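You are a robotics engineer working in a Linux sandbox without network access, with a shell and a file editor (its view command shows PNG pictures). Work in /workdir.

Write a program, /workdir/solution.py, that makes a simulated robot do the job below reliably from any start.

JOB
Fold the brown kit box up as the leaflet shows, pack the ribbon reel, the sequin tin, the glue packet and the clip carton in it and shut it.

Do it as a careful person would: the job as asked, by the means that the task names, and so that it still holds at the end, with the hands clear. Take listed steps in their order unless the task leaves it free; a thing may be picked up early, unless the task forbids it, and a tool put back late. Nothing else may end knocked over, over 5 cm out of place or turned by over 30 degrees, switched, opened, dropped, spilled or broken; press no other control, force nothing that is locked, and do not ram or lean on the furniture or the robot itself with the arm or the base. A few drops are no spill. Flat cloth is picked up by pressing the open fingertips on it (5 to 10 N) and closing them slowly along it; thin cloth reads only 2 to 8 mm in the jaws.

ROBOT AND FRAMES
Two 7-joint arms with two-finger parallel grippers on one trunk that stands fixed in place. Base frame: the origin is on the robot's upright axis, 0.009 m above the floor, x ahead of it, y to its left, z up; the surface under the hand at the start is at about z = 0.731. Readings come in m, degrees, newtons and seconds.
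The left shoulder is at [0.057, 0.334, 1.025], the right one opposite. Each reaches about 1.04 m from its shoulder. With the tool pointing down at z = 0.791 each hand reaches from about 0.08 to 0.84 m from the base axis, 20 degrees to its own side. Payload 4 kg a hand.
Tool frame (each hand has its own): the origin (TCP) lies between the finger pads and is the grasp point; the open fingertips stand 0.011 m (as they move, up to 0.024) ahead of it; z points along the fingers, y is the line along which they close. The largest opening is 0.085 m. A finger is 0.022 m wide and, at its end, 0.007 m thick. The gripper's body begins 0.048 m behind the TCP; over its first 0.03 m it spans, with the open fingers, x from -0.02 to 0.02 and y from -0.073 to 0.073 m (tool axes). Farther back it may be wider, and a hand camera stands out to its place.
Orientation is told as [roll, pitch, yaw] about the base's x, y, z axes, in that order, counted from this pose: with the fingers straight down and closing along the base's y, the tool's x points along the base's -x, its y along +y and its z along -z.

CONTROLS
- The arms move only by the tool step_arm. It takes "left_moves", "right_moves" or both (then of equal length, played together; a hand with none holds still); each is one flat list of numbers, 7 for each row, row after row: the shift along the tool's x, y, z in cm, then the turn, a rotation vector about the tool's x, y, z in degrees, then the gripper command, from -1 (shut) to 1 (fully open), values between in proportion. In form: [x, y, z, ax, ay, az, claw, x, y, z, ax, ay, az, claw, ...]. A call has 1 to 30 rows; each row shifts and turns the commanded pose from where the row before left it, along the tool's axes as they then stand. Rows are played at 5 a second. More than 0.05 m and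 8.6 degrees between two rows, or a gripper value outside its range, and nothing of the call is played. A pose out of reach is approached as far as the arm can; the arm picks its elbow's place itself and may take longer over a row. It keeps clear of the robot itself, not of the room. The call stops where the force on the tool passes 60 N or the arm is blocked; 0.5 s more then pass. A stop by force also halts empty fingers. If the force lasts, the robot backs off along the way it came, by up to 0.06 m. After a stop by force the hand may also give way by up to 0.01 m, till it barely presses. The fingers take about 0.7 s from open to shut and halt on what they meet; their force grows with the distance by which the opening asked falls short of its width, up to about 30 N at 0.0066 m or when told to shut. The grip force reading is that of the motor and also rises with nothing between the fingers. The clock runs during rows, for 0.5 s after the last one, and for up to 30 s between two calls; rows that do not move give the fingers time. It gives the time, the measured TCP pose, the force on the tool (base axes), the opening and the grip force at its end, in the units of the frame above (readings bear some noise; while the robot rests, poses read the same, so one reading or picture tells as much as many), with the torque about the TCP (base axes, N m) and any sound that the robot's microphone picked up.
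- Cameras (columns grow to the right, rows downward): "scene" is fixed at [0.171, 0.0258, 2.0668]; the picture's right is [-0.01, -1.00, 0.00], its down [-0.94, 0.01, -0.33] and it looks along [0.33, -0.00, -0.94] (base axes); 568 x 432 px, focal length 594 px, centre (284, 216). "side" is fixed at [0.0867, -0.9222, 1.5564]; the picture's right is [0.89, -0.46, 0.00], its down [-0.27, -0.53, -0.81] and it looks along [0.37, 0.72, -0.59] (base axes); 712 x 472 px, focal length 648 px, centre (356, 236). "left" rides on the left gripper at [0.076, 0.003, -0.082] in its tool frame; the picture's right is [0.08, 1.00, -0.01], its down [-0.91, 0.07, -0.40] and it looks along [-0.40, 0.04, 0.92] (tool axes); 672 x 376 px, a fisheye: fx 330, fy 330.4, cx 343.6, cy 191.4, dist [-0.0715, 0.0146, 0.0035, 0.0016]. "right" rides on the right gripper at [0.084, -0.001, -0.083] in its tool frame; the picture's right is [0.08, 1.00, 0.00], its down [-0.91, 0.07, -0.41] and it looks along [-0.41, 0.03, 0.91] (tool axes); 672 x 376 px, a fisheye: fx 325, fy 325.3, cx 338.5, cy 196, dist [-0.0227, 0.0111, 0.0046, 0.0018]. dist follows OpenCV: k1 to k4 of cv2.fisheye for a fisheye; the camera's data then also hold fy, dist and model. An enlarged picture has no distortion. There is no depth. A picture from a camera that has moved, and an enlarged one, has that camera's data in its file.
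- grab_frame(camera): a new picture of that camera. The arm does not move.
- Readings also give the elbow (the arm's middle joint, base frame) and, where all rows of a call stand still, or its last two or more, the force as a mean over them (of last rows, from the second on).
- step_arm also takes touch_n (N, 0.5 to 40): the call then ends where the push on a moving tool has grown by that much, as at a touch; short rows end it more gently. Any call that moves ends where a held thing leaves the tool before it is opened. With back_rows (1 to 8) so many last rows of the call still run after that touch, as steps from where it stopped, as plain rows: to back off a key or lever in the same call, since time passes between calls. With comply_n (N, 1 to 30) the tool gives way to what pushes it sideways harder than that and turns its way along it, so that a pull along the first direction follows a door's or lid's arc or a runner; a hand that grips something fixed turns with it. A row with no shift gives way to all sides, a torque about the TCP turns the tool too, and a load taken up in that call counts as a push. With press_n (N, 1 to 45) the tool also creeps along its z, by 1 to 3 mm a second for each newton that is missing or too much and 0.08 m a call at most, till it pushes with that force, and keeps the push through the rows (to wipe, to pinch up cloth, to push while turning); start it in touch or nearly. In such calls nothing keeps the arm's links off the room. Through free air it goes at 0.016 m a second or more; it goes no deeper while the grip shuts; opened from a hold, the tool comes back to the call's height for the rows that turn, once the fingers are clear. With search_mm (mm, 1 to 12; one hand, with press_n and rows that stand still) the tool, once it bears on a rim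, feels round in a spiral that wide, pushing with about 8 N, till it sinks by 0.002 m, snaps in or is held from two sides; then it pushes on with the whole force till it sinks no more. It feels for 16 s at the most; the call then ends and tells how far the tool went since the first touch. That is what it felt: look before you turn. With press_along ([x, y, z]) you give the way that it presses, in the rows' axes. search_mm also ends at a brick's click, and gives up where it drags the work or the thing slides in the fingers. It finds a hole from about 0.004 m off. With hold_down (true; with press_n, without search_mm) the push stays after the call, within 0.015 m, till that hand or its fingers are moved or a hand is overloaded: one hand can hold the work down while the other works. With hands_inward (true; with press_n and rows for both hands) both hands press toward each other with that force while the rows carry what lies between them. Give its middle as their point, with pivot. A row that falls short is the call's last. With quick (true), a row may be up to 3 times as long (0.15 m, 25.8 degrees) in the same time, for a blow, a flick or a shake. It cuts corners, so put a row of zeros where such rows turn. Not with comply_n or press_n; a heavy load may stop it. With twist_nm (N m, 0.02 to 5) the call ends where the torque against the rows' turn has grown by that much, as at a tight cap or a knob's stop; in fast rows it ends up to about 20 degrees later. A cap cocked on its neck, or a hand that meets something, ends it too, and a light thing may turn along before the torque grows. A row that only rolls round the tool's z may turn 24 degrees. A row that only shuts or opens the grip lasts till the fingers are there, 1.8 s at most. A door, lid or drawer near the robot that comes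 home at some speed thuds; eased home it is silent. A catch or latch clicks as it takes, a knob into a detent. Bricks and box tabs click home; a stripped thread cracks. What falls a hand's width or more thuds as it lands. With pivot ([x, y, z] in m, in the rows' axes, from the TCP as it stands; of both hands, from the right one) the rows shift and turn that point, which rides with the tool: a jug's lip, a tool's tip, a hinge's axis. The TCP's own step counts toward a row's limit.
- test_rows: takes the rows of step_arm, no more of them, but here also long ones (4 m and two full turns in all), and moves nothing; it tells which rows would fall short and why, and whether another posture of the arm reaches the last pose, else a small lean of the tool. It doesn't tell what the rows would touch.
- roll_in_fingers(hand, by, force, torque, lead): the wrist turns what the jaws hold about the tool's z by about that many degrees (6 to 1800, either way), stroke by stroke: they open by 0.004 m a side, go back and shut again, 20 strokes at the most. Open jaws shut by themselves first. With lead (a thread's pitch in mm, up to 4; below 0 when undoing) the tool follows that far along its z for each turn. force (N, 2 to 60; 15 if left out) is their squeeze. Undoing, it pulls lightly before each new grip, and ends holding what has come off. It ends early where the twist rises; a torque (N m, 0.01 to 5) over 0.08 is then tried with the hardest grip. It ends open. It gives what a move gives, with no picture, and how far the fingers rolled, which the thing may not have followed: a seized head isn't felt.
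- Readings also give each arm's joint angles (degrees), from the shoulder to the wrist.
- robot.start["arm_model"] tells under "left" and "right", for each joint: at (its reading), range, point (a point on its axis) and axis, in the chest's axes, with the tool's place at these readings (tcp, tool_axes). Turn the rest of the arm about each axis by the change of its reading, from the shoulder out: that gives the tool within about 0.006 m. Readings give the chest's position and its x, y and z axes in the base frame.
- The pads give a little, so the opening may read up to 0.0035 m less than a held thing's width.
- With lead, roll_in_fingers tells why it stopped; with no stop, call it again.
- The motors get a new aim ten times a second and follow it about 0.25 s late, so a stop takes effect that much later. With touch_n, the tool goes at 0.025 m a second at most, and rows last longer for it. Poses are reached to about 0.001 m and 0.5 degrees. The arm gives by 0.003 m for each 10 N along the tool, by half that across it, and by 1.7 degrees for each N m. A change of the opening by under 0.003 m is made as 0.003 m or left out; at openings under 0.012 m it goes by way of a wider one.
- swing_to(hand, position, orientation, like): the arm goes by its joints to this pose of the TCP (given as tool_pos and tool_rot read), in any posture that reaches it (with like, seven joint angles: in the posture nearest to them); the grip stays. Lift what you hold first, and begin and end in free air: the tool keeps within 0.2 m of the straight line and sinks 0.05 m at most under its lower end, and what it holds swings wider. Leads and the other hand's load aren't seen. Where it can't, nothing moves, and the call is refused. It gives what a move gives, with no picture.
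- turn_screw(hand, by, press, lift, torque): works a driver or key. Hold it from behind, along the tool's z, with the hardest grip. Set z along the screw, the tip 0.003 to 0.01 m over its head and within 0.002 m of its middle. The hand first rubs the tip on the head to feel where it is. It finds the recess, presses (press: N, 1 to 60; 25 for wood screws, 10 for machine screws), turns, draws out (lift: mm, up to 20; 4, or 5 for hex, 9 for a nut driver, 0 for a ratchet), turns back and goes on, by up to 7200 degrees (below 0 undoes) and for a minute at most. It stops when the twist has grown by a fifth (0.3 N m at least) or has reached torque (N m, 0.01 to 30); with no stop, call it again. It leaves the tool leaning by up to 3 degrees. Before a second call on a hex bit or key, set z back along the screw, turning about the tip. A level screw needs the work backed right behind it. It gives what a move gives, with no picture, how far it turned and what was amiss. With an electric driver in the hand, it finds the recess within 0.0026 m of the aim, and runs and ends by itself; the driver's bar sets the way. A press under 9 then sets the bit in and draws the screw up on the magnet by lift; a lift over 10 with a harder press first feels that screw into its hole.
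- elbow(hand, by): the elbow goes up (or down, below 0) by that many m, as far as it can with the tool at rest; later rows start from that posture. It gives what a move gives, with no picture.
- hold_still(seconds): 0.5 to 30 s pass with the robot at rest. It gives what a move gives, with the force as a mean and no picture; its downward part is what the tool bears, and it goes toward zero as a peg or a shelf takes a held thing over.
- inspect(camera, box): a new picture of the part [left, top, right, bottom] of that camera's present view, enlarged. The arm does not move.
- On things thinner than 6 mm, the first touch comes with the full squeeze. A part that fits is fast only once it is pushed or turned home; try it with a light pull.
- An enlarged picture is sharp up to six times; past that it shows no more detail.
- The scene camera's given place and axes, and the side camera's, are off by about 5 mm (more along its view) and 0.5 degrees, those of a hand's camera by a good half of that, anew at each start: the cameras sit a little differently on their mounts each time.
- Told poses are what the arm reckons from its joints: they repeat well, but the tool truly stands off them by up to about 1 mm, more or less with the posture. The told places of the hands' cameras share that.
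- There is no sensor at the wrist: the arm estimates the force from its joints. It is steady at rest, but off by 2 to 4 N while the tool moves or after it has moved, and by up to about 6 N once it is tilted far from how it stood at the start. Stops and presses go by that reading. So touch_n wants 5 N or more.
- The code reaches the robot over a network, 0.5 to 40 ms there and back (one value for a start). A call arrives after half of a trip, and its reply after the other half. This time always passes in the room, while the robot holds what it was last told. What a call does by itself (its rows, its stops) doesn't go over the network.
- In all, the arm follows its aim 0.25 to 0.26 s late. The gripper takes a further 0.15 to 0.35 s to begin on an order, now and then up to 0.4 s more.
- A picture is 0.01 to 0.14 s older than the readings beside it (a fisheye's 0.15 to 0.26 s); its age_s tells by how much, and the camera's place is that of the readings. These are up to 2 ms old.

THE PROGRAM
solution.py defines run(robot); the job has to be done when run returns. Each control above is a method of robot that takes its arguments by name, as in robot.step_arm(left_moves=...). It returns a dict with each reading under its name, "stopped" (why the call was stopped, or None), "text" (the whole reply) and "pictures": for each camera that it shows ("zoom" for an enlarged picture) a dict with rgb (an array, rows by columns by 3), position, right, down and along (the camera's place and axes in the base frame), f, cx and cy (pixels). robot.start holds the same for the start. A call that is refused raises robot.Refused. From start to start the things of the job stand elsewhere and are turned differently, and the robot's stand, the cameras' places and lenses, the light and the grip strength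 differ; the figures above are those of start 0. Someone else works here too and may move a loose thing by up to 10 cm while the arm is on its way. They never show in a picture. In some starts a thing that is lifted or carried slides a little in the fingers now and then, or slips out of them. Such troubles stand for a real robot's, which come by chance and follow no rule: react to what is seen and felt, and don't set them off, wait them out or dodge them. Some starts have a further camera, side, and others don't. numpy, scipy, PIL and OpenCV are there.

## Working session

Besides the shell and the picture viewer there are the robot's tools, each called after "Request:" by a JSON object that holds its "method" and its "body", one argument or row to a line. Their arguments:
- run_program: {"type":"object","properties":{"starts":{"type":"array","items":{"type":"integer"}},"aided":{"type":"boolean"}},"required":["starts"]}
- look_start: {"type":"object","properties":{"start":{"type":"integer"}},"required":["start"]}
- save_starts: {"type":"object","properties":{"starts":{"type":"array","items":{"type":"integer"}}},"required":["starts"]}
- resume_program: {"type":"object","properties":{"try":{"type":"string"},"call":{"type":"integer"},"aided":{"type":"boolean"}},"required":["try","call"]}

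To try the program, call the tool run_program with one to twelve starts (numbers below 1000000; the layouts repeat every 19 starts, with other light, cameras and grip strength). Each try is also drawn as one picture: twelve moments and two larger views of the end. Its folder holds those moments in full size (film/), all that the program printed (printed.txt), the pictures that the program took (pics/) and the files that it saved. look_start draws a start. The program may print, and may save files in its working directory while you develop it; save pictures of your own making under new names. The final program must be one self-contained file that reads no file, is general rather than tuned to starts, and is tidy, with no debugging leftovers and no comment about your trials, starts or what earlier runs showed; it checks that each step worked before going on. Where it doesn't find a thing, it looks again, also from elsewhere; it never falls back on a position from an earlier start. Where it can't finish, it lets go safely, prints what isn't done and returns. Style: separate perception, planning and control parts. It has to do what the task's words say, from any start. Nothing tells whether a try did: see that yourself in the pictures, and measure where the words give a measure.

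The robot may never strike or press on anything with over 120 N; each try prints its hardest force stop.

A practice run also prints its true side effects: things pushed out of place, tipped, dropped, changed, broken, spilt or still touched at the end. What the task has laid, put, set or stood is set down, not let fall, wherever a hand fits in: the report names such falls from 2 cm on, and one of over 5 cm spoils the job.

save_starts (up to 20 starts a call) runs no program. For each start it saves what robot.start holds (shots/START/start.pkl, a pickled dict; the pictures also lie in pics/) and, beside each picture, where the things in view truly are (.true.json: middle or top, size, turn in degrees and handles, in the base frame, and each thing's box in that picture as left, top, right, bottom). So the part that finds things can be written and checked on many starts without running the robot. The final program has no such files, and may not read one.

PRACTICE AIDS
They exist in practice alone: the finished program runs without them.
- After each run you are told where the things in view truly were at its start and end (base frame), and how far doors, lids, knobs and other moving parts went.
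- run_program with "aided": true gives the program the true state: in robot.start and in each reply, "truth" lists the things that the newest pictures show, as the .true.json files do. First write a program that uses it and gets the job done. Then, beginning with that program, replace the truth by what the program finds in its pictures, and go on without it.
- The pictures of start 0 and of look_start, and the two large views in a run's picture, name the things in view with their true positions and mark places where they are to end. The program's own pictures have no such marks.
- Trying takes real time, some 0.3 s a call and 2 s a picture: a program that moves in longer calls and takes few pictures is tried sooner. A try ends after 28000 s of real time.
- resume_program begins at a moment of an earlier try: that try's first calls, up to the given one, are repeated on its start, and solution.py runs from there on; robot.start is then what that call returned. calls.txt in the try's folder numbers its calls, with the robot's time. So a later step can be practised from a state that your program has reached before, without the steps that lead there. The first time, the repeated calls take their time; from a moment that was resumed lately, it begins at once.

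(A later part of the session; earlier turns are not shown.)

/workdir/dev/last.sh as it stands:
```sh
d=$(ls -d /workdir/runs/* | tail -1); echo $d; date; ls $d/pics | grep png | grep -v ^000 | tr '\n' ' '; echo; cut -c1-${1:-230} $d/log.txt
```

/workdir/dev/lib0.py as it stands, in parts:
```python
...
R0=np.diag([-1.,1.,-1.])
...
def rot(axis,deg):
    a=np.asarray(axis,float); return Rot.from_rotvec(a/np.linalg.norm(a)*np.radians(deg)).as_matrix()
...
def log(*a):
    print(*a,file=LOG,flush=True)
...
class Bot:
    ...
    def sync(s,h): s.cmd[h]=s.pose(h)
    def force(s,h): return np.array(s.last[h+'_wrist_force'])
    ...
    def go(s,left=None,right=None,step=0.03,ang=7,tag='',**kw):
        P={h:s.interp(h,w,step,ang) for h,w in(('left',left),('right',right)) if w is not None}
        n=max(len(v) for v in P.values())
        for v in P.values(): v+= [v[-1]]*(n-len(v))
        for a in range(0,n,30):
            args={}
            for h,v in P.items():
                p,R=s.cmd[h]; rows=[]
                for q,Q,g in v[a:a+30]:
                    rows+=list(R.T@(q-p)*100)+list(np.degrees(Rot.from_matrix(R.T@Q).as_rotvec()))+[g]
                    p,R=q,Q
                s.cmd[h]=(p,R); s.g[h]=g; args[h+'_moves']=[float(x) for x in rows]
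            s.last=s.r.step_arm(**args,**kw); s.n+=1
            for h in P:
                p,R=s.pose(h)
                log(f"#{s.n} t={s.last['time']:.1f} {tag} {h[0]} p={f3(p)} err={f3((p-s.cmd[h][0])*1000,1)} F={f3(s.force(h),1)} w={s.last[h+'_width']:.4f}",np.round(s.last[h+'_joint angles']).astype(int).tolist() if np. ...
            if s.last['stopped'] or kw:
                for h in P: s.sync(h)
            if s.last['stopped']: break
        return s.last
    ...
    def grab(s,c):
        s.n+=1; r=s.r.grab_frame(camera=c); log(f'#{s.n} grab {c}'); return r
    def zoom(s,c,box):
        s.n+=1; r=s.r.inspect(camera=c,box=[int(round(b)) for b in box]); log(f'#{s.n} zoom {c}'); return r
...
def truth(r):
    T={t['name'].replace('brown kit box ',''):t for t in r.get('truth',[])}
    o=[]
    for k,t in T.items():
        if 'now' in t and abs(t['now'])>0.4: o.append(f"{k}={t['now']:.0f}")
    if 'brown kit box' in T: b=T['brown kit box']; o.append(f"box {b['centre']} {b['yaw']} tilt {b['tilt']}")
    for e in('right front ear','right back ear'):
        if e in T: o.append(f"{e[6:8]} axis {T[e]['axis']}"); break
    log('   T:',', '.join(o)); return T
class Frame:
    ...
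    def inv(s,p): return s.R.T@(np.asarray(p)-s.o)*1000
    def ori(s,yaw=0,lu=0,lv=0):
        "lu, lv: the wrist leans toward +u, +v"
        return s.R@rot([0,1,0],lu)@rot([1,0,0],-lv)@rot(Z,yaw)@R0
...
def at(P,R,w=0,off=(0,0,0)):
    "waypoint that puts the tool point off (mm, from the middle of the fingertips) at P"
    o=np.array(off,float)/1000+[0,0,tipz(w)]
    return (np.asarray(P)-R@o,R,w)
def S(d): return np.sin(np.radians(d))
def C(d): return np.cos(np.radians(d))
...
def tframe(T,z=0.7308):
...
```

```bash
cd /workdir; cat >> dev/lib0.py <<'E'
def handcam(b,h):
    c0=b.r.start['pictures'].get(h) if 'pictures' in b.r.start else None
    M={'left':([0.0771,0.002,-0.0827],[0.0799,0.9968,-0.0097],[-0.912,0.0691,-0.4044],[-0.4024,0.0412,0.9145],330,343.6,191.4,-0.0715),'right':([0.0852,-0.0003,-0.0839],[0.0795,0.9969,0.0042],[-0.9078,0.0742,-0.4128],[-0.4118,0.029,0.9108],325,338.5,196,-0.0227)}[h]
    p,R=b.pose(h); return [p+R@M[0]]+[R@m for m in M[1:4]]+list(M[4:])
def hzoom(b,h,pt,half):
    o,r,d,a,f,cx,cy,k=handcam(b,h); q=np.asarray(pt)-o; x,y,z=q@r,q@d,q@a; rr=np.hypot(x,y); t=np.arctan2(rr,z); t*=1+k*t*t
    X,Y=cx+f*t*x/rr,cy+f*t*y/rr; s=half/np.linalg.norm(q)*f
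    return b.zoom(h,[max(X-s,0),max(Y-s,0),min(X+s,672),min(Y+s,376)])
E
cat > dev/e2.py <<'E'
def run(robot):
    b=Bot(robot); F=Frame(0.5943,0.102,0.7308,-2.57)
    b.go(right=[([0.535,-0.04,0.80],rot([1,0,0],60)@R0,0)])
    def look():
        T=truth(hzoom(b,'right',F.p(-100,0,15),0.045)); log('   ',b.last['left_grip_force'],b.last['left_tool_rot'],b.last['left_ft_torque']); return T
    for v0,hu,L,depth in ((0,-81.5,47.3,7),):
        def pose(th,W,dz,du=0,phi=None):
            if phi is None: phi=np.degrees(np.arcsin((L*S(th)-2.9)/(W+5)))
            R=F.ori(yaw=90,lu=phi)
            return at(F.p(hu-L*C(th)+du,v0,L*S(th)+dz),R,W/1000,(0,W/2,0))
        b.go(left=[pose(0,70,80,-3),pose(0,70,8,-3)])
        b.go(left=[pose(0,70,0,-3)]*2,step=.005); look()
        b.go(left=[pose(0,70,-depth,-3)]*2,step=.005); look()
        b.go(left=[pose(0,66.9,-depth,0)]*3); look()
        b.go(left=[pose(0,63.8,-depth,0)]*3); look()
        b.go(left=[pose(3,63.8,-depth,0)]*2); look()
        b.go(left=[pose(6,63.8,-depth,0)]*2); look()
        b.go(left=[pose(6,60.7,-depth,0)]*2); look()
        b.go(left=[pose(10,60.7,-depth,0)]*2); look()
        b.go(left=[pose(14,60.7,-depth,0)]*2); look()
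E
cat > dev/zm.py <<'E'
import sys,glob
from PIL import Image
# usage: zm.py pattern cols scale [l t r b] [slice]
d=sorted(glob.glob('/workdir/runs/*'))[-1]
pat=sys.argv[1]
fs=sorted(glob.glob(pat if '/' in pat else d+'/pics/'+pat+'.png')); fs=[f for f in fs if '/000_' not in f]
cols=int(sys.argv[2]); sc=float(sys.argv[3]); rest=sys.argv[4:]
if len(rest) in(1,5): fs=eval('fs['+rest[-1]+']') if ',' not in rest[-1] else [fs[int(i)] for i in rest[-1].split(',') if i]
ims=[Image.open(f).convert('RGB') for f in fs]
if len(rest)>=4: ims=[i.crop(tuple(map(int,rest[:4]))) for i in ims]
ims=[i.resize((int(i.width*sc),int(i.height*sc)),Image.LANCZOS) for i in ims]
w=max(i.width for i in ims);h=max(i.height for i in ims)
W=Image.new('RGB',(w*min(cols,len(ims)),h*((len(ims)+cols-1)//cols)))
for k,i in enumerate(ims): W.paste(i,(w*(k%cols),h*(k//cols)))
W.save('/workdir/pics/a.png'); print([f.split('/')[-1][:-4] for f in fs])
E
cat dev/lib0.py dev/e2.py > solution.py
```

```text
(no output)
```

Request:
{"method": "run_program", "body": {
  "starts": [0],
  "aided": true
}}

```text
start 0: the program ran to its end; ended at 18 s after 20 calls; force stops 0; side effects: kit box is still touched; picture: runs/010_start0/film.png
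truly, at the start (base frame, m): brown kit box middle [0.594, 0.102, 0.732], turned 177.0 degrees; ribbon reel middle [0.512, 0.345, 0.74], turned -66.0 degrees; brown kit box inside top [0.594, 0.1, 0.734], turned 177.0 degrees; sequin tin middle [0.617, 0.333, 0.74], turned -93.0 degrees; glue packet middle [0.485, -0.352, 0.74], turned -113.0 degrees; clip carton middle [0.649, -0.341, 0.739], turned -75.0 degrees; brown kit box lid flap middle [0.58, -0.215, 0.732], turned to 0.0 degrees (shut 90.0, open 0.0); brown kit box right lid wing middle [0.489, -0.113, 0.732], turned to 0.0 degrees (shut 90.0, open 0.0); brown kit box lid middle [0.585, -0.114, 0.732], turned to 0.0 degrees (shut 90.0, open 0.0); brown kit box right front ear middle [0.494, 0.219, 0.732], turned to -0.0 degrees (shut 90.0, open 0.0); brown kit box left lid wing middle [0.68, -0.121, 0.732], turned to 0.0 degrees (shut 90.0, open 0.0); brown kit box right back ear middle [0.484, -0.003, 0.732], turned to 0.0 degrees (shut 90.0, open 0.0); brown kit box inner wall middle [0.602, 0.267, 0.732], turned to 0.0 degrees (shut 90.0, open 0.0); brown kit box wall top middle [0.6, 0.24, 0.732], turned to -0.0 degrees (shut 90.0, open 0.0); brown kit box back wall middle [0.589, -0.009, 0.732], turned to -0.0 degrees (shut 90.0, open 0.0); brown kit box front wall middle [0.599, 0.213, 0.732], turned to -0.0 degrees (shut 90.0, open 0.0)
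truly, at the end (base frame, m): brown kit box middle [0.595, 0.102, 0.732], turned 177.0 degrees; ribbon reel middle [0.512, 0.345, 0.74], turned -66.0 degrees; brown kit box inside top [0.595, 0.1, 0.734], turned 177.0 degrees; sequin tin middle [0.617, 0.333, 0.74], turned -93.0 degrees; glue packet middle [0.485, -0.352, 0.74], turned -113.0 degrees; clip carton middle [0.649, -0.341, 0.739], turned -75.0 degrees; brown kit box right side middle [0.489, 0.106, 0.732], turned to 0.2 degrees (shut 90.0, open 0.0); brown kit box right back ear middle [0.484, -0.004, 0.732], turned to 0.0 degrees (shut 90.0, open 0.0); brown kit box back wall middle [0.59, -0.009, 0.732], turned to 0.0 degrees (shut 90.0, open 0.0); brown kit box right lid wing middle [0.489, -0.113, 0.732], turned to 0.0 degrees (shut 90.0, open 0.0); brown kit box lid middle [0.585, -0.114, 0.732], turned to -0.0 degrees (shut 90.0, open 0.0); brown kit box right front ear middle [0.494, 0.219, 0.732], turned to 0.0 degrees (shut 90.0, open 0.0); brown kit box front wall middle [0.6, 0.212, 0.732], turned to 0.0 degrees (shut 90.0, open 0.0); brown kit box wall top middle [0.601, 0.24, 0.732], turned to -0.0 degrees (shut 90.0, open 0.0); brown kit box left back ear middle [0.695, -0.013, 0.732], turned to 0.0 degrees (shut 90.0, open 0.0); brown kit box left lid wing middle [0.68, -0.122, 0.732], turned to 0.0 degrees (shut 90.0, open 0.0)
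truly, parts that move: brown kit box lid flap turns from 90 (shut) to 0 (open) degrees: 0 at the start, 0 to 0 on the way, 0 at the end; brown kit box right lid wing turns from 90 (shut) to 0 (open) degrees: 0 at the start, 0 to 0 on the way, 0 at the end; brown kit box lid turns from 90 (shut) to 0 (open) degrees: 0 at the start, 0 to 0 on the way, -0 at the end; brown kit box right front ear turns from 90 (shut) to 0 (open) degrees: -0 at the start, -0 to -0 on the way, 0 at the end; brown kit box left lid wing turns from 90 (shut) to 0 (open) degrees: 0 at the start, 0 to 0 on the way, 0 at the end; brown kit box right back ear turns from 90 (shut) to 0 (open) degrees: 0 at the start, 0 to 0 on the way, 0 at the end; brown kit box inner wall turns from 90 (shut) to 0 (open) degrees: 0 at the start, 0 to 0 on the way, 0 at the end; brown kit box wall top turns from 90 (shut) to 0 (open) degrees: -0 at the start, -0 to -0 on the way, -0 at the end
```

```bash
cd /workdir; sh dev/last.sh 260 | grep -v "grab\|zoom"; python3 dev/zm.py '*zoom' 3 0.85 0 150 672 520
```

```text
/workdir/runs/010_start0
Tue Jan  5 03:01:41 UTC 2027
#1 t=2.4  r p=[0.5355, -0.0399, 0.8004] err=[0.5, 0.1, 0.4] F=[-1.9, 1.3, 0.4] w=0.0000   
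#2 t=6.1  l p=[0.4966, 0.1061, 0.7557] err=[-0.4, -0.3, -0.1] F=[1.7, -0.2, 1.0] w=0.0706   
#3 t=7.2  l p=[0.4971, 0.1064, 0.7485] err=[0.1, 0.0, 0.7] F=[2.0, -0.6, 2.6] w=0.0706   
   T: box [0.594, 0.102, 0.732] 177.0 tilt 0, fr axis [1.0, -0.04, 0.0]
    0.4 [-2.2, -0.2, 87.3] [0.13, 0.35, 0.15]
#5 t=8.4  l p=[0.4975, 0.1062, 0.7479] err=[0.5, -0.2, 7.1] F=[0.2, 1.7, 16.1] w=0.0722   
   T: box [0.595, 0.102, 0.732] 177.0 tilt 0, fr axis [1.0, -0.05, 0.0]
    4.9 [-2.1, -0.1, 87.3] [0.11, 0.6, 0.1]
#7 t=9.6  l p=[0.4984, 0.1059, 0.7486] err=[0.0, -0.4, 6.9] F=[-1.9, 1.7, 15.2] w=0.0690   
   T: box [0.594, 0.102, 0.732] 177.0 tilt 0, fr axis [1.0, -0.05, 0.0]
    6.2 [-2.1, -0.1, 87.3] [0.13, 0.45, 0.11]
#9 t=10.8  l p=[0.4976, 0.1059, 0.7501] err=[0.9, -0.5, 7.5] F=[0.4, 1.6, 13.6] w=0.0647   
   T: box [0.594, 0.102, 0.732] 177.0 tilt 0, fr axis [1.0, -0.05, 0.0]
    6.3 [-2.5, 0.0, 87.2] [0.13, 0.64, 0.09]
#11 t=12.5  l p=[0.4984, 0.1057, 0.7498] err=[0.9, -0.6, 5.9] F=[-0.9, 2.0, 12.3] w=0.0655   
   T: right side=1, box [0.594, 0.102, 0.732] 177.0 tilt 0, fr axis [1.0, -0.04, -0.02]
    7.8 [-1.2, 0.0, 87.4] [0.11, -0.03, 0.11]
#13 t=13.5  l p=[0.4988, 0.1058, 0.7512] err=[0.5, -0.5, 6.0] F=[-0.3, 2.2, 9.7] w=0.0651   
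   T: right side=4, box [0.594, 0.102, 0.732] 177.0 tilt 0, fr axis [1.0, -0.04, -0.06]
    6.2 [0.6, 0.0, 87.4] [0.09, 0.0, 0.05]
#15 t=15.2  l p=[0.498, 0.1057, 0.7521] err=[1.2, -0.7, 6.1] F=[1.4, 0.5, 9.5] w=0.0624   
   T: right side=4, box [0.595, 0.102, 0.732] 177.0 tilt 0, fr axis [1.0, -0.04, -0.07]
    5.8 [0.8, 0.1, 87.4] [0.12, 0.12, 0.09]
#17 t=16.8  l p=[0.501, 0.1052, 0.7545] err=[3.0, -1.1, 6.8] F=[1.6, -0.2, 0.6] w=0.0608  stopped in row 2 the held thing left the tool;  
   T: box [0.595, 0.102, 0.732] 177.0 tilt 0, fr axis [1.0, -0.04, 0.0]
    0.1 [3.5, -0.2, 87.5] [0.13, 0.4, 0.11]
#19 t=17.8  l p=[0.5044, 0.1052, 0.7539] err=[4.9, -1.1, 4.5] F=[5.0, -0.8, 8.2] w=0.0624 [6, 55, -33, 88, 31, 52, 43]  
   T: box [0.595, 0.102, 0.732] 177.0 tilt 0, fr axis [1.0, -0.04, 0.0]
    3.9 [6.3, 0.2, 87.5] [0.11, -0.06, 0.08]
['005_zoom', '007_zoom', '009_zoom', '011_zoom', '014_zoom', '016_zoom', '018_zoom', '020_zoom', '023_zoom']
```

View /workdir/pics/a.png

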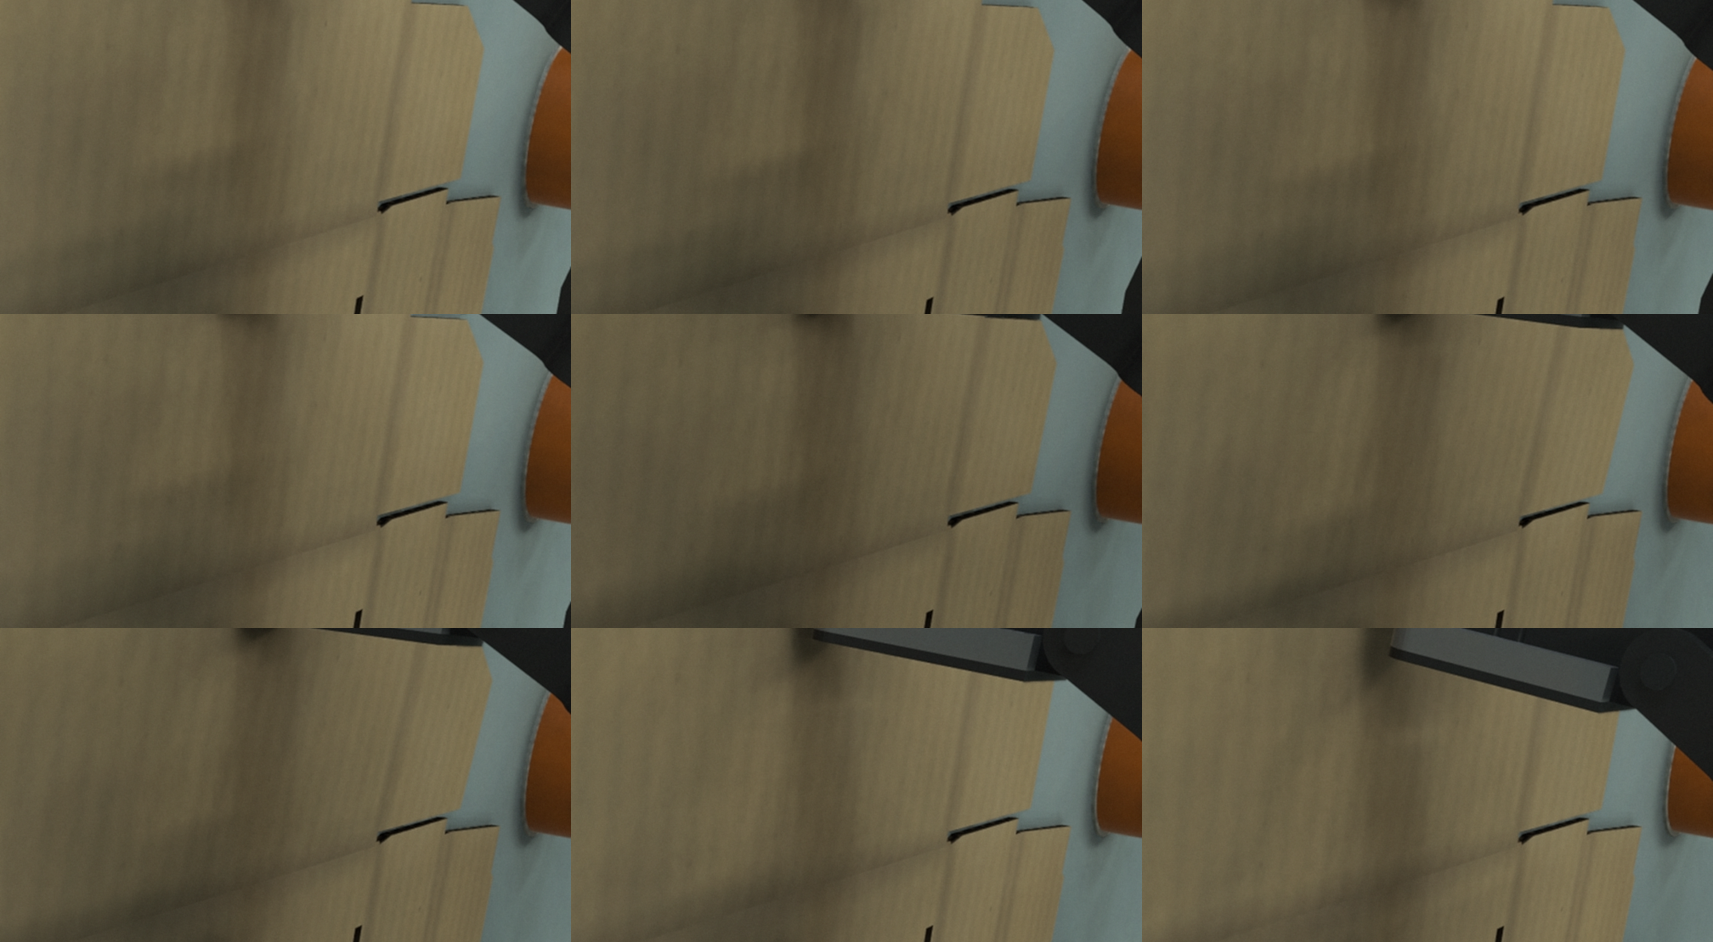

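```bash
cd /workdir; python3 dev/zm.py '*zoom' 4 0.6 0 0 672 672 1,3,5,7
```

```text
['007_zoom', '011_zoom', '016_zoom', '020_zoom']
```

View /workdir/pics/a.png

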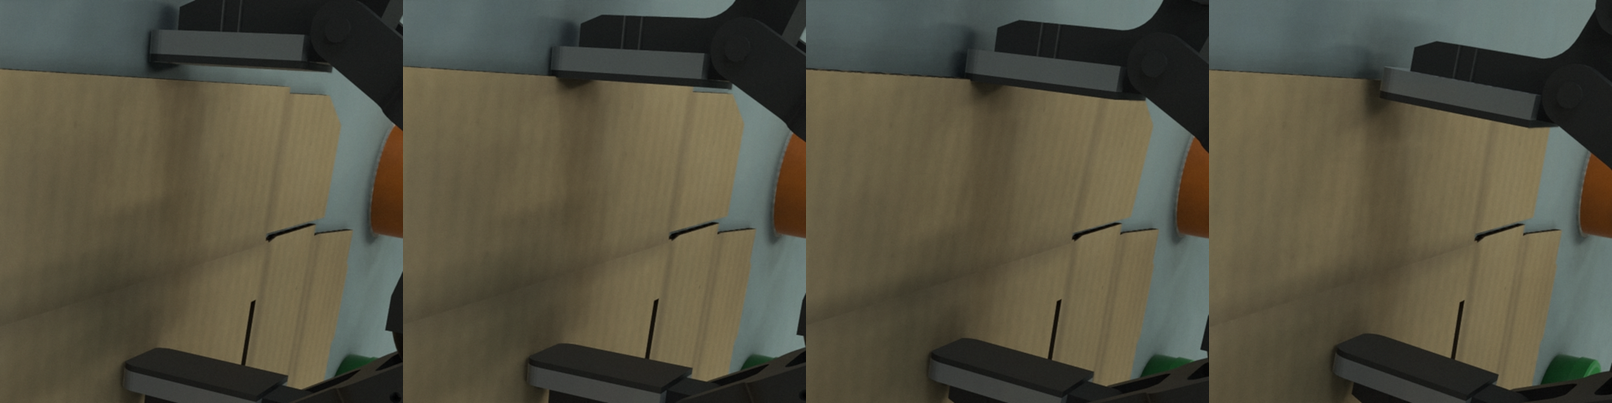

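```bash
cd /workdir; cat > dev/e2.py <<'E'
def run(robot):
    b=Bot(robot); F=Frame(0.5943,0.102,0.7308,-2.57)
    b.go(right=[([0.45,-0.3,0.95],F.ori(yaw=y)) for y in(-90,-180,-270)],ang=8)
    RL=F.ori(); W=0.06
    b.go(left=[at(F.p(30,-50,80),RL,W),at(F.p(30,-50,10),RL,W)])
    b.go(left=[at(F.p(30,-50,-2),RL,W)],step=0.004)
    b.go(left=[at(F.p(-90,-50,-2),RL,W)],step=0.01)
    b.go(left=[at(F.p(-90,-50,150),RL,W)])
    F=tframe(truth(b.grab('left')))
    RL=F.ori(lv=25)
    b.go(left=[at(F.p(30,5,60),RL),at(F.p(30,5,12),RL)])
    b.go(left=[at(F.p(30,5,-12),RL)],step=0.004)
    hu=-81.5; L=47.3
    RR=F.ori(yaw=90,lu=-15); W=0.08; off=(0,40,-15)
    def arc(th,d): return at(F.p(hu+d-L*C(th),0,1+L*S(th)),RR,W,off)
    b.go(right=[at(F.p(-140,0,120),RR,W,off),at(F.p(-140,0,30),RR,W,off)])
    b.go(right=[arc(0,-10)],step=0.01,left=[(None,)])
    for d in(0,2,4,6): b.go(right=[arc(0,d)]*2,left=[(None,)])
    for th in(5,10,20,30,45):
        b.go(right=[arc(th,6)]*2,left=[(None,)],step=0.004); truth(b.grab('right'))
    b.go(right=[arc(45,-20)]); truth(b.grab('right'))
E
cat dev/lib0.py dev/e2.py > solution.py
```

```text
(no output)
```

Request:
{"method": "run_program", "body": {
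  "starts": [0],
  "aided": true
}}

```text
start 0: the program ran to its end; ended at 38 s after 27 calls; force stops 0; side effects: kit box is still touched; picture: runs/011_start0/film.png
truly, at the start (base frame, m): brown kit box middle [0.594, 0.102, 0.732], turned 177.0 degrees; ribbon reel middle [0.512, 0.345, 0.74], turned -66.0 degrees; brown kit box inside top [0.594, 0.1, 0.734], turned 177.0 degrees; sequin tin middle [0.617, 0.333, 0.74], turned -93.0 degrees; glue packet middle [0.485, -0.352, 0.74], turned -113.0 degrees; clip carton middle [0.649, -0.341, 0.739], turned -75.0 degrees; brown kit box lid flap middle [0.58, -0.215, 0.732], turned to 0.0 degrees (shut 90.0, open 0.0); brown kit box right lid wing middle [0.489, -0.113, 0.732], turned to 0.0 degrees (shut 90.0, open 0.0); brown kit box lid middle [0.585, -0.114, 0.732], turned to 0.0 degrees (shut 90.0, open 0.0); brown kit box right front ear middle [0.494, 0.219, 0.732], turned to -0.0 degrees (shut 90.0, open 0.0); brown kit box left lid wing middle [0.68, -0.121, 0.732], turned to 0.0 degrees (shut 90.0, open 0.0); brown kit box right back ear middle [0.484, -0.003, 0.732], turned to 0.0 degrees (shut 90.0, open 0.0); brown kit box inner wall middle [0.602, 0.267, 0.732], turned to 0.0 degrees (shut 90.0, open 0.0); brown kit box wall top middle [0.6, 0.24, 0.732], turned to -0.0 degrees (shut 90.0, open 0.0); brown kit box back wall middle [0.589, -0.009, 0.732], turned to -0.0 degrees (shut 90.0, open 0.0); brown kit box front wall middle [0.599, 0.213, 0.732], turned to -0.0 degrees (shut 90.0, open 0.0)
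truly, at the end (base frame, m): brown kit box middle [0.497, 0.105, 0.732], turned 180.0 degrees; ribbon reel middle [0.512, 0.345, 0.74], turned -66.0 degrees; brown kit box inside top [0.497, 0.103, 0.734], turned 180.0 degrees; sequin tin middle [0.617, 0.333, 0.74], turned -93.0 degrees; glue packet middle [0.485, -0.352, 0.74], turned -113.0 degrees; clip carton middle [0.649, -0.341, 0.739], turned -75.0 degrees; brown kit box right side middle [0.392, 0.105, 0.739], turned to 17.3 degrees (shut 90.0, open 0.0); brown kit box left side middle [0.603, 0.104, 0.732], turned to 0.0 degrees (shut 90.0, open 0.0); brown kit box front wall middle [0.497, 0.215, 0.732], turned to 0.0 degrees (shut 90.0, open 0.0); brown kit box right back ear middle [0.392, -0.005, 0.739], turned to 0.0 degrees (shut 90.0, open 0.0); brown kit box right front ear middle [0.393, 0.217, 0.739], turned to 0.0 degrees (shut 90.0, open 0.0); brown kit box left front ear middle [0.603, 0.217, 0.732], turned to 0.0 degrees (shut 90.0, open 0.0); brown kit box wall top middle [0.497, 0.243, 0.732], turned to 0.0 degrees (shut 90.0, open 0.0); brown kit box back wall middle [0.497, -0.006, 0.732], turned to 0.0 degrees (shut 90.0, open 0.0); brown kit box left back ear middle [0.602, -0.006, 0.732], turned to 0.0 degrees (shut 90.0, open 0.0); brown kit box inner wall middle [0.497, 0.27, 0.732], turned to -0.0 degrees (shut 90.0, open 0.0)
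truly, parts that move: brown kit box lid flap turns from 90 (shut) to 0 (open) degrees: 0 at the start, 0 to 0 on the way, 0 at the end; brown kit box right lid wing turns from 90 (shut) to 0 (open) degrees: 0 at the start, 0 to 0 on the way, 0 at the end; brown kit box lid turns from 90 (shut) to 0 (open) degrees: 0 at the start, 0 to 0 on the way, 0 at the end; brown kit box right front ear turns from 90 (shut) to 0 (open) degrees: -0 at the start, -0 to -0 on the way, 0 at the end; brown kit box left lid wing turns from 90 (shut) to 0 (open) degrees: 0 at the start, 0 to 0 on the way, 0 at the end; brown kit box right back ear turns from 90 (shut) to 0 (open) degrees: 0 at the start, 0 to 0 on the way, 0 at the end; brown kit box inner wall turns from 90 (shut) to 0 (open) degrees: 0 at the start, 0 to 0 on the way, -0 at the end; brown kit box wall top turns from 90 (shut) to 0 (open) degrees: -0 at the start, -0 to -0 on the way, 0 at the end
```

```bash
cd /workdir; sh dev/last.sh 260 | grep -v "grab\|zoom"
```

```text
/workdir/runs/011_start0
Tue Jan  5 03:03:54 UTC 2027
010_left.png 022_right.png 024_right.png 026_right.png 028_right.png 031_right.png 033_right.png 
#1 t=6.5  r p=[0.4503, -0.3001, 0.9498] err=[0.3, -0.1, -0.2] F=[-0.1, 0.6, -0.5] w=0.0850   
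#2 t=8.3  r p=[0.4502, -0.3, 0.95] err=[0.2, 0.0, 0.0] F=[-0.1, 1.3, -1.4] w=0.0850   
#3 t=11.8  l p=[0.6222, 0.0502, 0.7589] err=[0.2, -0.5, -0.3] F=[1.3, -0.7, 1.8] w=0.0605   
#4 t=12.9  l p=[0.6223, 0.0507, 0.7524] err=[0.3, -0.0, 5.2] F=[-0.1, 0.7, 10.2] w=0.0612   
#5 t=15.9  l p=[0.5059, 0.0559, 0.7524] err=[3.8, -0.2, 5.2] F=[7.3, -1.5, 7.8] w=0.0612   
#6 t=17.8  l p=[0.5021, 0.0568, 0.8999] err=[-0.0, 0.7, 0.7] F=[2.3, -0.8, -1.5] w=0.0605   
   T: box [0.494, 0.106, 0.732] 180.0 tilt 0, ba axis [-1.0, 0.0, 0.0]
   frame [0.4944, 0.1054, -0.2723]
#8 t=19.6  l p=[0.5241, 0.1198, 0.7641] err=[-0.4, -0.6, -0.5] F=[0.2, 0.7, -0.5] w=0.0000   
#9 t=21.3  l p=[0.5248, 0.1202, 0.7554] err=[0.3, -0.2, 14.8] F=[-7.0, 6.7, 29.4] w=0.0000   
#10 t=25.2  r p=[0.3926, 0.1064, 0.7681] err=[-1.2, 0.5, -0.3] F=[0.6, 2.0, 1.0] w=0.0803   
#11 t=26.4  l p=[0.525, 0.12, 0.7554] err=[0.5, -0.4, 14.8] F=[-6.6, 6.6, 29.3] w=0.0000   
#11 t=26.4  r p=[0.3938, 0.1059, 0.7396] err=[-1.2, 0.0, 0.2] F=[-0.1, 0.2, 0.0] w=0.0803   
#12 t=27.3  l p=[0.5251, 0.12, 0.7554] err=[0.6, -0.4, 14.8] F=[-6.5, 6.6, 29.3] w=0.0000   
#12 t=27.3  r p=[0.4042, 0.1062, 0.7398] err=[-0.8, 0.4, 0.4] F=[-0.5, 1.2, -0.6] w=0.0803   
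#13 t=28.2  l p=[0.5251, 0.12, 0.7554] err=[0.6, -0.4, 14.8] F=[-6.5, 6.5, 29.2] w=0.0000   
#13 t=28.2  r p=[0.4049, 0.106, 0.7398] err=[-2.1, 0.2, 0.4] F=[-3.4, 0.9, -0.6] w=0.0807   
#14 t=29.2  l p=[0.5252, 0.1199, 0.7554] err=[0.7, -0.5, 14.8] F=[-6.1, 6.4, 29.0] w=0.0000   
#14 t=29.2  r p=[0.4054, 0.1059, 0.7394] err=[-3.6, 0.1, -0.0] F=[-5.3, 1.0, 0.1] w=0.0811   
#15 t=30.1  l p=[0.5254, 0.1199, 0.7555] err=[0.9, -0.5, 14.9] F=[-5.4, 6.1, 28.7] w=0.0000   
#15 t=30.1  r p=[0.4059, 0.1059, 0.7393] err=[-5.1, 0.1, -0.1] F=[-6.2, 0.6, -0.2] w=0.0815 [65, 51, 11, 93, 8, 30, -156]  
#16 t=31.2  l p=[0.5257, 0.1198, 0.7555] err=[1.2, -0.6, 14.9] F=[-4.5, 5.0, 28.4] w=0.0000   
#16 t=31.2  r p=[0.4061, 0.1057, 0.7425] err=[-5.1, -0.1, -1.0] F=[-7.7, 0.7, -4.0] w=0.0811 [65, 51, 11, 93, 8, 30, -156]  
   T: right side=4, box [0.496, 0.105, 0.732] 180.0 tilt 0, fr axis [1.0, 0.0, -0.06]
#18 t=32.4  l p=[0.5258, 0.1198, 0.7555] err=[1.3, -0.6, 14.9] F=[-4.2, 4.8, 28.3] w=0.0000   
#18 t=32.4  r p=[0.4065, 0.1058, 0.7458] err=[-5.2, 0.0, -1.8] F=[-6.3, 0.3, -5.3] w=0.0811 [65, 50, 11, 93, 8, 30, -155]  
   T: right side=8, box [0.496, 0.105, 0.732] 180.0 tilt 0, fr axis [0.99, 0.0, -0.14]
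#20 t=33.8  l p=[0.5264, 0.1196, 0.7551] err=[1.9, -0.8, 14.5] F=[-3.4, 4.4, 27.9] w=0.0000   
#20 t=33.8  r p=[0.4083, 0.1053, 0.7528] err=[-5.6, -0.5, -2.8] F=[-7.1, 0.2, -4.8] w=0.0811 [65, 50, 12, 93, 8, 31, -155]  
   T: right side=16, box [0.496, 0.105, 0.732] 180.0 tilt 0, fr axis [0.96, 0.0, -0.28]
#22 t=35.2  l p=[0.5268, 0.1195, 0.7552] err=[2.3, -0.9, 14.6] F=[-2.6, 4.2, 27.4] w=0.0000   
#22 t=35.2  r p=[0.4116, 0.1054, 0.7606] err=[-5.7, -0.4, -2.5] F=[-7.9, -2.1, -3.2] w=0.0815 [65, 49, 11, 92, 8, 32, -154]  
   T: right side=26, box [0.497, 0.105, 0.732] 180.0 tilt 0, fr axis [0.9, 0.0, -0.44]
#24 t=36.7  l p=[0.5269, 0.1193, 0.7556] err=[2.4, -1.1, 15.0] F=[-2.4, 4.1, 27.3] w=0.0000   
#24 t=36.7  r p=[0.4191, 0.1055, 0.772] err=[-5.8, -0.2, -0.9] F=[-8.3, 1.4, -1.4] w=0.0815 [64, 48, 11, 91, 8, 34, -153]  
   T: right side=43, box [0.497, 0.105, 0.732] 180.0 tilt 0, fr axis [0.74, 0.0, -0.68]
#26 t=37.7  r p=[0.3979, 0.1058, 0.7734] err=[-1.0, -0.1, 0.5] F=[-0.6, 1.4, -1.7] w=0.0803   
   T: right side=17, box [0.497, 0.105, 0.732] 180.0 tilt 0, fr axis [0.95, 0.0, -0.3]
```

```bash
cd /workdir; cat > dev/e2.py <<'E'
def run(robot):
    b=Bot(robot); F=Frame(0.5943,0.102,0.7308,-2.57)
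    for name,H,n,L,hold,half in (('rs',(-81.5,0),(1,0),47.3,(45,0),11),('flap',(0,-296.7),(0,1),38.5,(0,-200),7)):
        RL=F.ori(lv=30); RR=F.ori()
        H=np.array(H);n=np.array(n)
        def arc(th,d,z=0): return at(F.p(*(H+n*(d-half-L*C(th))),z+L*S(th)),RR)
        b.go(left=[at(F.p(*hold,80),RL),at(F.p(*hold,12),RL)],right=[arc(0,-5,80),arc(0,-5,6)])
        b.go(left=[at(F.p(*hold,-14),RL)],step=.005)
        b.go(right=[arc(0,-5,-5)],touch_n=6,step=.002)
        z0=F.inv(b.pose('right')[0])[2]-24; log('z0',z0)
        for d in (0,6,12,18):
            b.go(right=[arc(0,d,z0-0.5)]*2,left=[(None,)],step=0.003)
        T=truth(b.grab('right'))
        for ths in ((2,4,6),(8,10,12),(16,20,25),(30,40,50)):
            b.go(right=[arc(t,18 if t<26 else 18-(t-25)*.4,z0) for t in ths],left=[(None,)])
            T=truth(b.grab('right'))
        b.go(right=[arc(50,-25,5)]); T=truth(b.grab('right'))
        b.go(left=[(b.cmd['left'][0]+Z*0.1,)],right=[(b.cmd['right'][0]+Z*0.06,)])
        F=tframe(truth(b.grab('right')))
E
cat dev/lib0.py dev/e2.py > solution.py
```

```text
(no output)
```

Request:
{"method": "run_program", "body": {
  "starts": [0],
  "aided": true
}}

```text
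start 0: the program ran to its end; ended at 38 s after 40 calls; force stops 0; side effects: none; picture: runs/012_start0/film.png
truly, at the start (base frame, m): brown kit box middle [0.594, 0.102, 0.732], turned 177.0 degrees; ribbon reel middle [0.512, 0.345, 0.74], turned -66.0 degrees; brown kit box inside top [0.594, 0.1, 0.734], turned 177.0 degrees; sequin tin middle [0.617, 0.333, 0.74], turned -93.0 degrees; glue packet middle [0.485, -0.352, 0.74], turned -113.0 degrees; clip carton middle [0.649, -0.341, 0.739], turned -75.0 degrees; brown kit box lid flap middle [0.58, -0.215, 0.732], turned to 0.0 degrees (shut 90.0, open 0.0); brown kit box right lid wing middle [0.489, -0.113, 0.732], turned to 0.0 degrees (shut 90.0, open 0.0); brown kit box lid middle [0.585, -0.114, 0.732], turned to 0.0 degrees (shut 90.0, open 0.0); brown kit box right front ear middle [0.494, 0.219, 0.732], turned to -0.0 degrees (shut 90.0, open 0.0); brown kit box left lid wing middle [0.68, -0.121, 0.732], turned to 0.0 degrees (shut 90.0, open 0.0); brown kit box right back ear middle [0.484, -0.003, 0.732], turned to 0.0 degrees (shut 90.0, open 0.0); brown kit box inner wall middle [0.602, 0.267, 0.732], turned to 0.0 degrees (shut 90.0, open 0.0); brown kit box wall top middle [0.6, 0.24, 0.732], turned to -0.0 degrees (shut 90.0, open 0.0); brown kit box back wall middle [0.589, -0.009, 0.732], turned to -0.0 degrees (shut 90.0, open 0.0); brown kit box front wall middle [0.599, 0.213, 0.732], turned to -0.0 degrees (shut 90.0, open 0.0)
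truly, at the end (base frame, m): brown kit box middle [0.612, 0.12, 0.732], turned 177.0 degrees; ribbon reel middle [0.512, 0.345, 0.74], turned -66.0 degrees; brown kit box inside top [0.611, 0.119, 0.734], turned 177.0 degrees; sequin tin middle [0.617, 0.333, 0.74], turned -93.0 degrees; glue packet middle [0.485, -0.352, 0.74], turned -113.0 degrees; clip carton middle [0.649, -0.341, 0.739], turned -75.0 degrees; brown kit box lid middle [0.601, -0.096, 0.732], turned to 0.0 degrees (shut 90.0, open 0.0); brown kit box lid flap middle [0.596, -0.196, 0.732], turned to 0.1 degrees (shut 90.0, open 0.0); brown kit box right lid wing middle [0.506, -0.094, 0.732], turned to 0.0 degrees (shut 90.0, open 0.0); brown kit box left lid wing middle [0.697, -0.103, 0.732], turned to 0.0 degrees (shut 90.0, open 0.0); brown kit box back wall middle [0.606, 0.01, 0.732], turned to -0.0 degrees (shut 90.0, open 0.0); brown kit box right back ear middle [0.501, 0.015, 0.733], turned to 0.0 degrees (shut 90.0, open 0.0); brown kit box left back ear middle [0.712, 0.005, 0.732], turned to 0.0 degrees (shut 90.0, open 0.0); brown kit box right side middle [0.506, 0.125, 0.733], turned to 1.3 degrees (shut 90.0, open 0.0); brown kit box left side middle [0.717, 0.115, 0.732], turned to 0.0 degrees (shut 90.0, open 0.0); box leaflet middle [0.876, -0.021, 0.863], turned -98.0 degrees
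truly, parts that move: brown kit box lid flap turns from 90 (shut) to 0 (open) degrees: 0 at the start, 0 to 0.1 on the way, 0.1 at the end; brown kit box right lid wing turns from 90 (shut) to 0 (open) degrees: 0 at the start, 0 to 0 on the way, 0 at the end; brown kit box lid turns from 90 (shut) to 0 (open) degrees: 0 at the start, 0 to 0 on the way, 0 at the end; brown kit box right front ear turns from 90 (shut) to 0 (open) degrees: -0 at the start, -0 to -0 on the way, 0 at the end; brown kit box left lid wing turns from 90 (shut) to 0 (open) degrees: 0 at the start, 0 to 0 on the way, 0 at the end; brown kit box right back ear turns from 90 (shut) to 0 (open) degrees: 0 at the start, 0 to 0 on the way, 0 at the end; brown kit box inner wall turns from 90 (shut) to 0 (open) degrees: 0 at the start, 0 to 0 on the way, -0 at the end; brown kit box wall top turns from 90 (shut) to 0 (open) degrees: -0 at the start, -0 to -0 on the way, -0 at the end
```

```bash
cd /workdir; sh dev/last.sh 160 | grep -v "grab\|zoom" | sed 's/w=0.0000.*//'
```

```text
/workdir/runs/012_start0
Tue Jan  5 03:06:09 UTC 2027
010_right.png 012_right.png 014_right.png 016_right.png 019_right.png 021_right.png 023_right.png 033_right.png 035_right.png 037_right.png 040_right.png 042_right.png 044_right.png 046_right.png 
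#1 t=3.6  l p=[0.6398, 0.1116, 0.7636] err=[0.0, -0.4, 0.0] F=[0.7, 1.3, -1.3] 
#1 t=3.6  r p=[0.4493, 0.1091, 0.7611] err=[-0.3, 0.6, 0.3] F=[-0.4, -0.2, 0.2] 
#2 t=5.3  l p=[0.6402, 0.1116, 0.7546] err=[0.4, -0.4, 17.0] F=[-7.4, 5.1, 26.4] 
#3 t=7.3  r p=[0.4492, 0.1092, 0.7543] err=[-0.4, 0.7, 4.5] F=[0.5, 1.1, 0.5] 
z0 -0.5000000000000355
#4 t=8.4  l p=[0.641, 0.1112, 0.7561] err=[1.2, -0.8, 18.5] F=[-0.3, 2.0, 2.8] 
#4 t=8.4  r p=[0.4539, 0.1083, 0.7543] err=[-0.7, 0.0, 0.5] F=[-3.1, 0.9, 1.8] 
#5 t=9.5  l p=[0.6426, 0.1115, 0.7561] err=[2.8, -0.5, 18.5] F=[2.1, 1.1, 1.3] 
#5 t=9.5  r p=[0.458, 0.1081, 0.754] err=[-2.6, 0.1, 0.2] F=[-6.7, 0.9, 3.3] 
#6 t=10.7  l p=[0.6426, 0.1117, 0.7561] err=[2.8, -0.3, 18.5] F=[2.7, 1.4, 1.1] 
#6 t=10.7  r p=[0.4634, 0.1077, 0.7542] err=[-3.2, -0.0, 0.4] F=[-6.5, -1.1, 2.6] 
#7 t=11.8  l p=[0.6425, 0.1117, 0.7561] err=[2.7, -0.3, 18.5] F=[2.7, 1.3, 0.9] 
#7 t=11.8  r p=[0.47, 0.1073, 0.7541] err=[-2.6, -0.2, 0.3] F=[-6.2, 0.3, 2.7] 
   T: box [0.611, 0.1, 0.732] 177.0 tilt 0, fr axis [1.0, -0.05, 0.0]
#9 t=13.0  l p=[0.6425, 0.1115, 0.7561] err=[2.7, -0.5, 18.5] F=[2.6, 1.1, 0.9] 
#9 t=13.0  r p=[0.4708, 0.1062, 0.7573] err=[-2.1, -1.2, -1.9] F=[-2.5, 0.6, -1.0] 
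   T: right side=2, box [0.611, 0.1, 0.732] 177.0 tilt 0, fr axis [1.0, -0.05, -0.03]
#11 t=14.2  l p=[0.6423, 0.1116, 0.756] err=[2.5, -0.4, 18.4] F=[2.3, 1.1, 1.1] 
#11 t=14.2  r p=[0.4732, 0.1065, 0.7635] err=[-0.5, -0.9, -0.6] F=[-1.6, -0.7, -0.9] 
   T: right side=1, box [0.611, 0.1, 0.732] 177.0 tilt 0, fr axis [1.0, -0.05, -0.02]
#13 t=15.3  l p=[0.6423, 0.1116, 0.756] err=[2.5, -0.4, 18.4] F=[2.3, 1.3, 1.2] 
#13 t=15.3  r p=[0.4767, 0.1071, 0.7734] err=[-0.3, -0.2, -0.9] F=[-1.9, -0.4, -1.1] 
   T: right side=1, box [0.611, 0.1, 0.732] 177.0 tilt 0, fr axis [1.0, -0.05, -0.02]
#15 t=16.5  l p=[0.6423, 0.1116, 0.756] err=[2.5, -0.4, 18.4] F=[2.3, 1.2, 1.1] 
#15 t=16.5  r p=[0.4792, 0.1068, 0.7899] err=[-0.3, -0.4, -0.6] F=[-1.0, -0.2, -0.8] 
   T: right side=1, box [0.611, 0.1, 0.732] 177.0 tilt 0, fr axis [1.0, -0.05, -0.02]
#17 t=17.5  r p=[0.4464, 0.1081, 0.7957] err=[-0.1, -0.5, -0.3] F=[0.5, 0.1, 0.5] 
   T: right side=1, box [0.611, 0.1, 0.732] 177.0 tilt 0, fr axis [1.0, -0.05, -0.02]
#19 t=18.9  l p=[0.6397, 0.1135, 0.8546] err=[-0.1, 1.5, 17.0] F=[1.1, 1.0, -1.6] 
#19 t=18.9  r p=[0.4466, 0.1081, 0.8557] err=[0.1, -0.5, -0.3] F=[-1.4, 1.2, 0.0] 
   T: right side=1, box [0.611, 0.1, 0.732] 177.0 tilt 0, fr axis [1.0, -0.05, -0.02]
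   frame [0.6108, 0.1002, -2.6923]
#21 t=22.6  l p=[0.6031, -0.0872, 0.7822] err=[1.2, 0.4, 18.6] F=[1.1, 1.3, -2.1] 
#21 t=22.6  r p=[0.5931, -0.2477, 0.7602] err=[-1.4, -1.1, -0.6] F=[-0.7, -0.3, 0.3] 
#22 t=24.4  l p=[0.6034, -0.0878, 0.7564] err=[1.5, -0.2, 18.8] F=[1.1, 1.1, 0.3] 
#23 t=26.0  r p=[0.5929, -0.2481, 0.7544] err=[-1.6, -1.5, 4.6] F=[-0.4, 1.7, 1.7] 
z0 -0.40000000000003766
#24 t=27.3  l p=[0.6033, -0.0877, 0.7566] err=[1.4, -0.1, 19.0] F=[0.7, 1.1, -0.5] 
#24 t=27.3  r p=[0.5947, -0.2414, 0.7542] err=[-0.0, 0.2, 0.3] F=[-0.3, -1.4, 2.0] 
#25 t=28.4  l p=[0.6033, -0.0878, 0.7566] err=[1.4, -0.2, 19.0] F=[0.7, 1.0, -0.5] 
#25 t=28.4  r p=[0.5951, -0.236, 0.7543] err=[0.1, -0.4, 0.4] F=[-0.4, -2.9, 3.2] 
#26 t=29.6  l p=[0.6032, -0.0878, 0.7566] err=[1.3, -0.2, 19.0] F=[0.8, 1.0, -0.6] 
#26 t=29.6  r p=[0.5951, -0.2301, 0.7544] err=[-0.2, -0.5, 0.5] F=[-0.7, -2.2, 2.2] 
#27 t=30.7  l p=[0.6032, -0.0878, 0.7566] err=[1.3, -0.2, 19.0] F=[0.7, 1.0, -0.5] 
#27 t=30.7  r p=[0.5952, -0.2235, 0.7545] err=[-0.3, 0.2, 0.6] F=[-1.2, -2.0, 2.8] 
   T: right side=1, box [0.612, 0.119, 0.732] 177.0 tilt 0, ba axis [-1.0, 0.05, 0.02]
#29 t=31.9  l p=[0.6033, -0.0878, 0.7566] err=[1.4, -0.2, 19.0] F=[0.7, 1.0, -0.5] 
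#29 t=31.9  r p=[0.596, -0.2232, 0.7583] err=[0.4, 0.2, -0.1] F=[-0.9, 1.3, -1.5] 
   T: right side=1, box [0.612, 0.12, 0.732] 177.0 tilt 0, ba axis [-1.0, 0.05, 0.02]
#31 t=33.1  l p=[0.6033, -0.0878, 0.7566] err=[1.4, -0.2, 19.0] F=[0.7, 1.0, -0.5] 
#31 t=33.1  r p=[0.5952, -0.2222, 0.762] err=[-0.4, 0.6, -0.4] F=[-0.7, -0.7, -1.7] 
   T: right side=1, box [0.612, 0.12, 0.732] 177.0 tilt 0, ba axis [-1.0, 0.05, 0.02]
#33 t=34.2  l p=[0.6033, -0.0878, 0.7566] err=[1.4, -0.2, 19.0] F=[0.8, 0.9, -0.6] 
#33 t=34.2  r p=[0.5961, -0.2199, 0.7705] err=[0.4, 0.1, -0.2] F=[-0.9, -1.4, -0.5] 
   T: right side=1, box [0.612, 0.12, 0.732] 177.0 tilt 0, ba axis [-1.0, 0.05, 0.02]
#35 t=35.4  l p=[0.6033, -0.0878, 0.7565] err=[1.4, -0.2, 18.9] F=[0.8, 1.0, -0.6] 
#35 t=35.4  r p=[0.5959, -0.2197, 0.7834] err=[0.2, 0.2, -0.5] F=[-0.1, 0.2, -0.1] 
   T: right side=1, box [0.612, 0.12, 0.732] 177.0 tilt 0, ba axis [-1.0, 0.05, 0.02]
#37 t=36.4  r p=[0.5941, -0.2524, 0.7894] err=[-0.1, 0.5, 0.1] F=[-0.7, 2.3, -0.2] 
   T: right side=1, box [0.612, 0.12, 0.732] 177.0 tilt 0, ba axis [-1.0, 0.05, 0.02]
#39 t=37.8  l p=[0.6024, -0.0867, 0.857] err=[0.5, 0.9, 19.4] F=[1.6, 1.0, -3.4] 
#39 t=37.8  r p=[0.5941, -0.2527, 0.8492] err=[-0.1, 0.2, -0.1] F=[-0.5, 2.0, -0.8] 
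   T: right side=1, box [0.612, 0.12, 0.732] 177.0 tilt 0, ba axis [-1.0, 0.05, 0.02]
   frame [0.6115, 0.1203, -2.7574]
```

```bash
cd /workdir; python3 - <<'E'
s=open('dev/e2.py').read()
a="        b.go(left=[at(F.p(*hold,-14),RL)],step=.005)\n"
c="        z0=F.inv(b.pose('right')[0])[2]-24; log('z0',z0)\n"
s=s.replace(a,"").replace(c,c+a)
open('dev/e2.py','w').write(s)
s=open('dev/lib0.py').read()
s=s.replace("""                for h in P: s.sync(h)
""","""                for h in (s.cmd if s.last['stopped'] else P): s.sync(h)
""")
i=s.index("            for h in P:\n                p,R=s.pose(h)"); j=s.index("            if s.last['stopped'] or kw")
s=s[:i]+'''            o=f"#{s.n} {tag}"
            for h in P:
                p,R=s.pose(h); e=(p-s.cmd[h][0])*1000; F=s.force(h); w=s.last[h+'_width']*1000
                o+=f" | {h[0]} z={p[2]:.4f} e={e[0]:.1f},{e[1]:.1f},{e[2]:.1f} F={F[0]:.1f},{F[1]:.1f},{F[2]:.1f}"+(f" w={w:.1f}" if w>0.05 else '')
                if np.linalg.norm(e)>4 and np.linalg.norm(F)<3 and not s.last['stopped']: o+=str(np.round(s.last[h+'_joint angles']).astype(int).tolist())
            log(o,(s.last['stopped'] or '')[30:60],*[v for k,v in s.last.items() if 'sound' in k or 'heard' in k])
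'''+s[j:]
s=s.replace("""    for e in('right front ear','right back ear'):
        if e in T: o.append(f"{e[6:8]} axis {T[e]['axis']}"); break
""","")
open('dev/lib0.py','w').write(s)
E
cat > dev/last.sh <<'E'
d=$(ls -d /workdir/runs/* | tail -1); echo $d; cut -c1-${1:-230} $d/log.txt | grep -v "^#[0-9]* grab\|^#[0-9]* zoom"
E
cat dev/lib0.py dev/e2.py > solution.py
```

```text
(no output)
```

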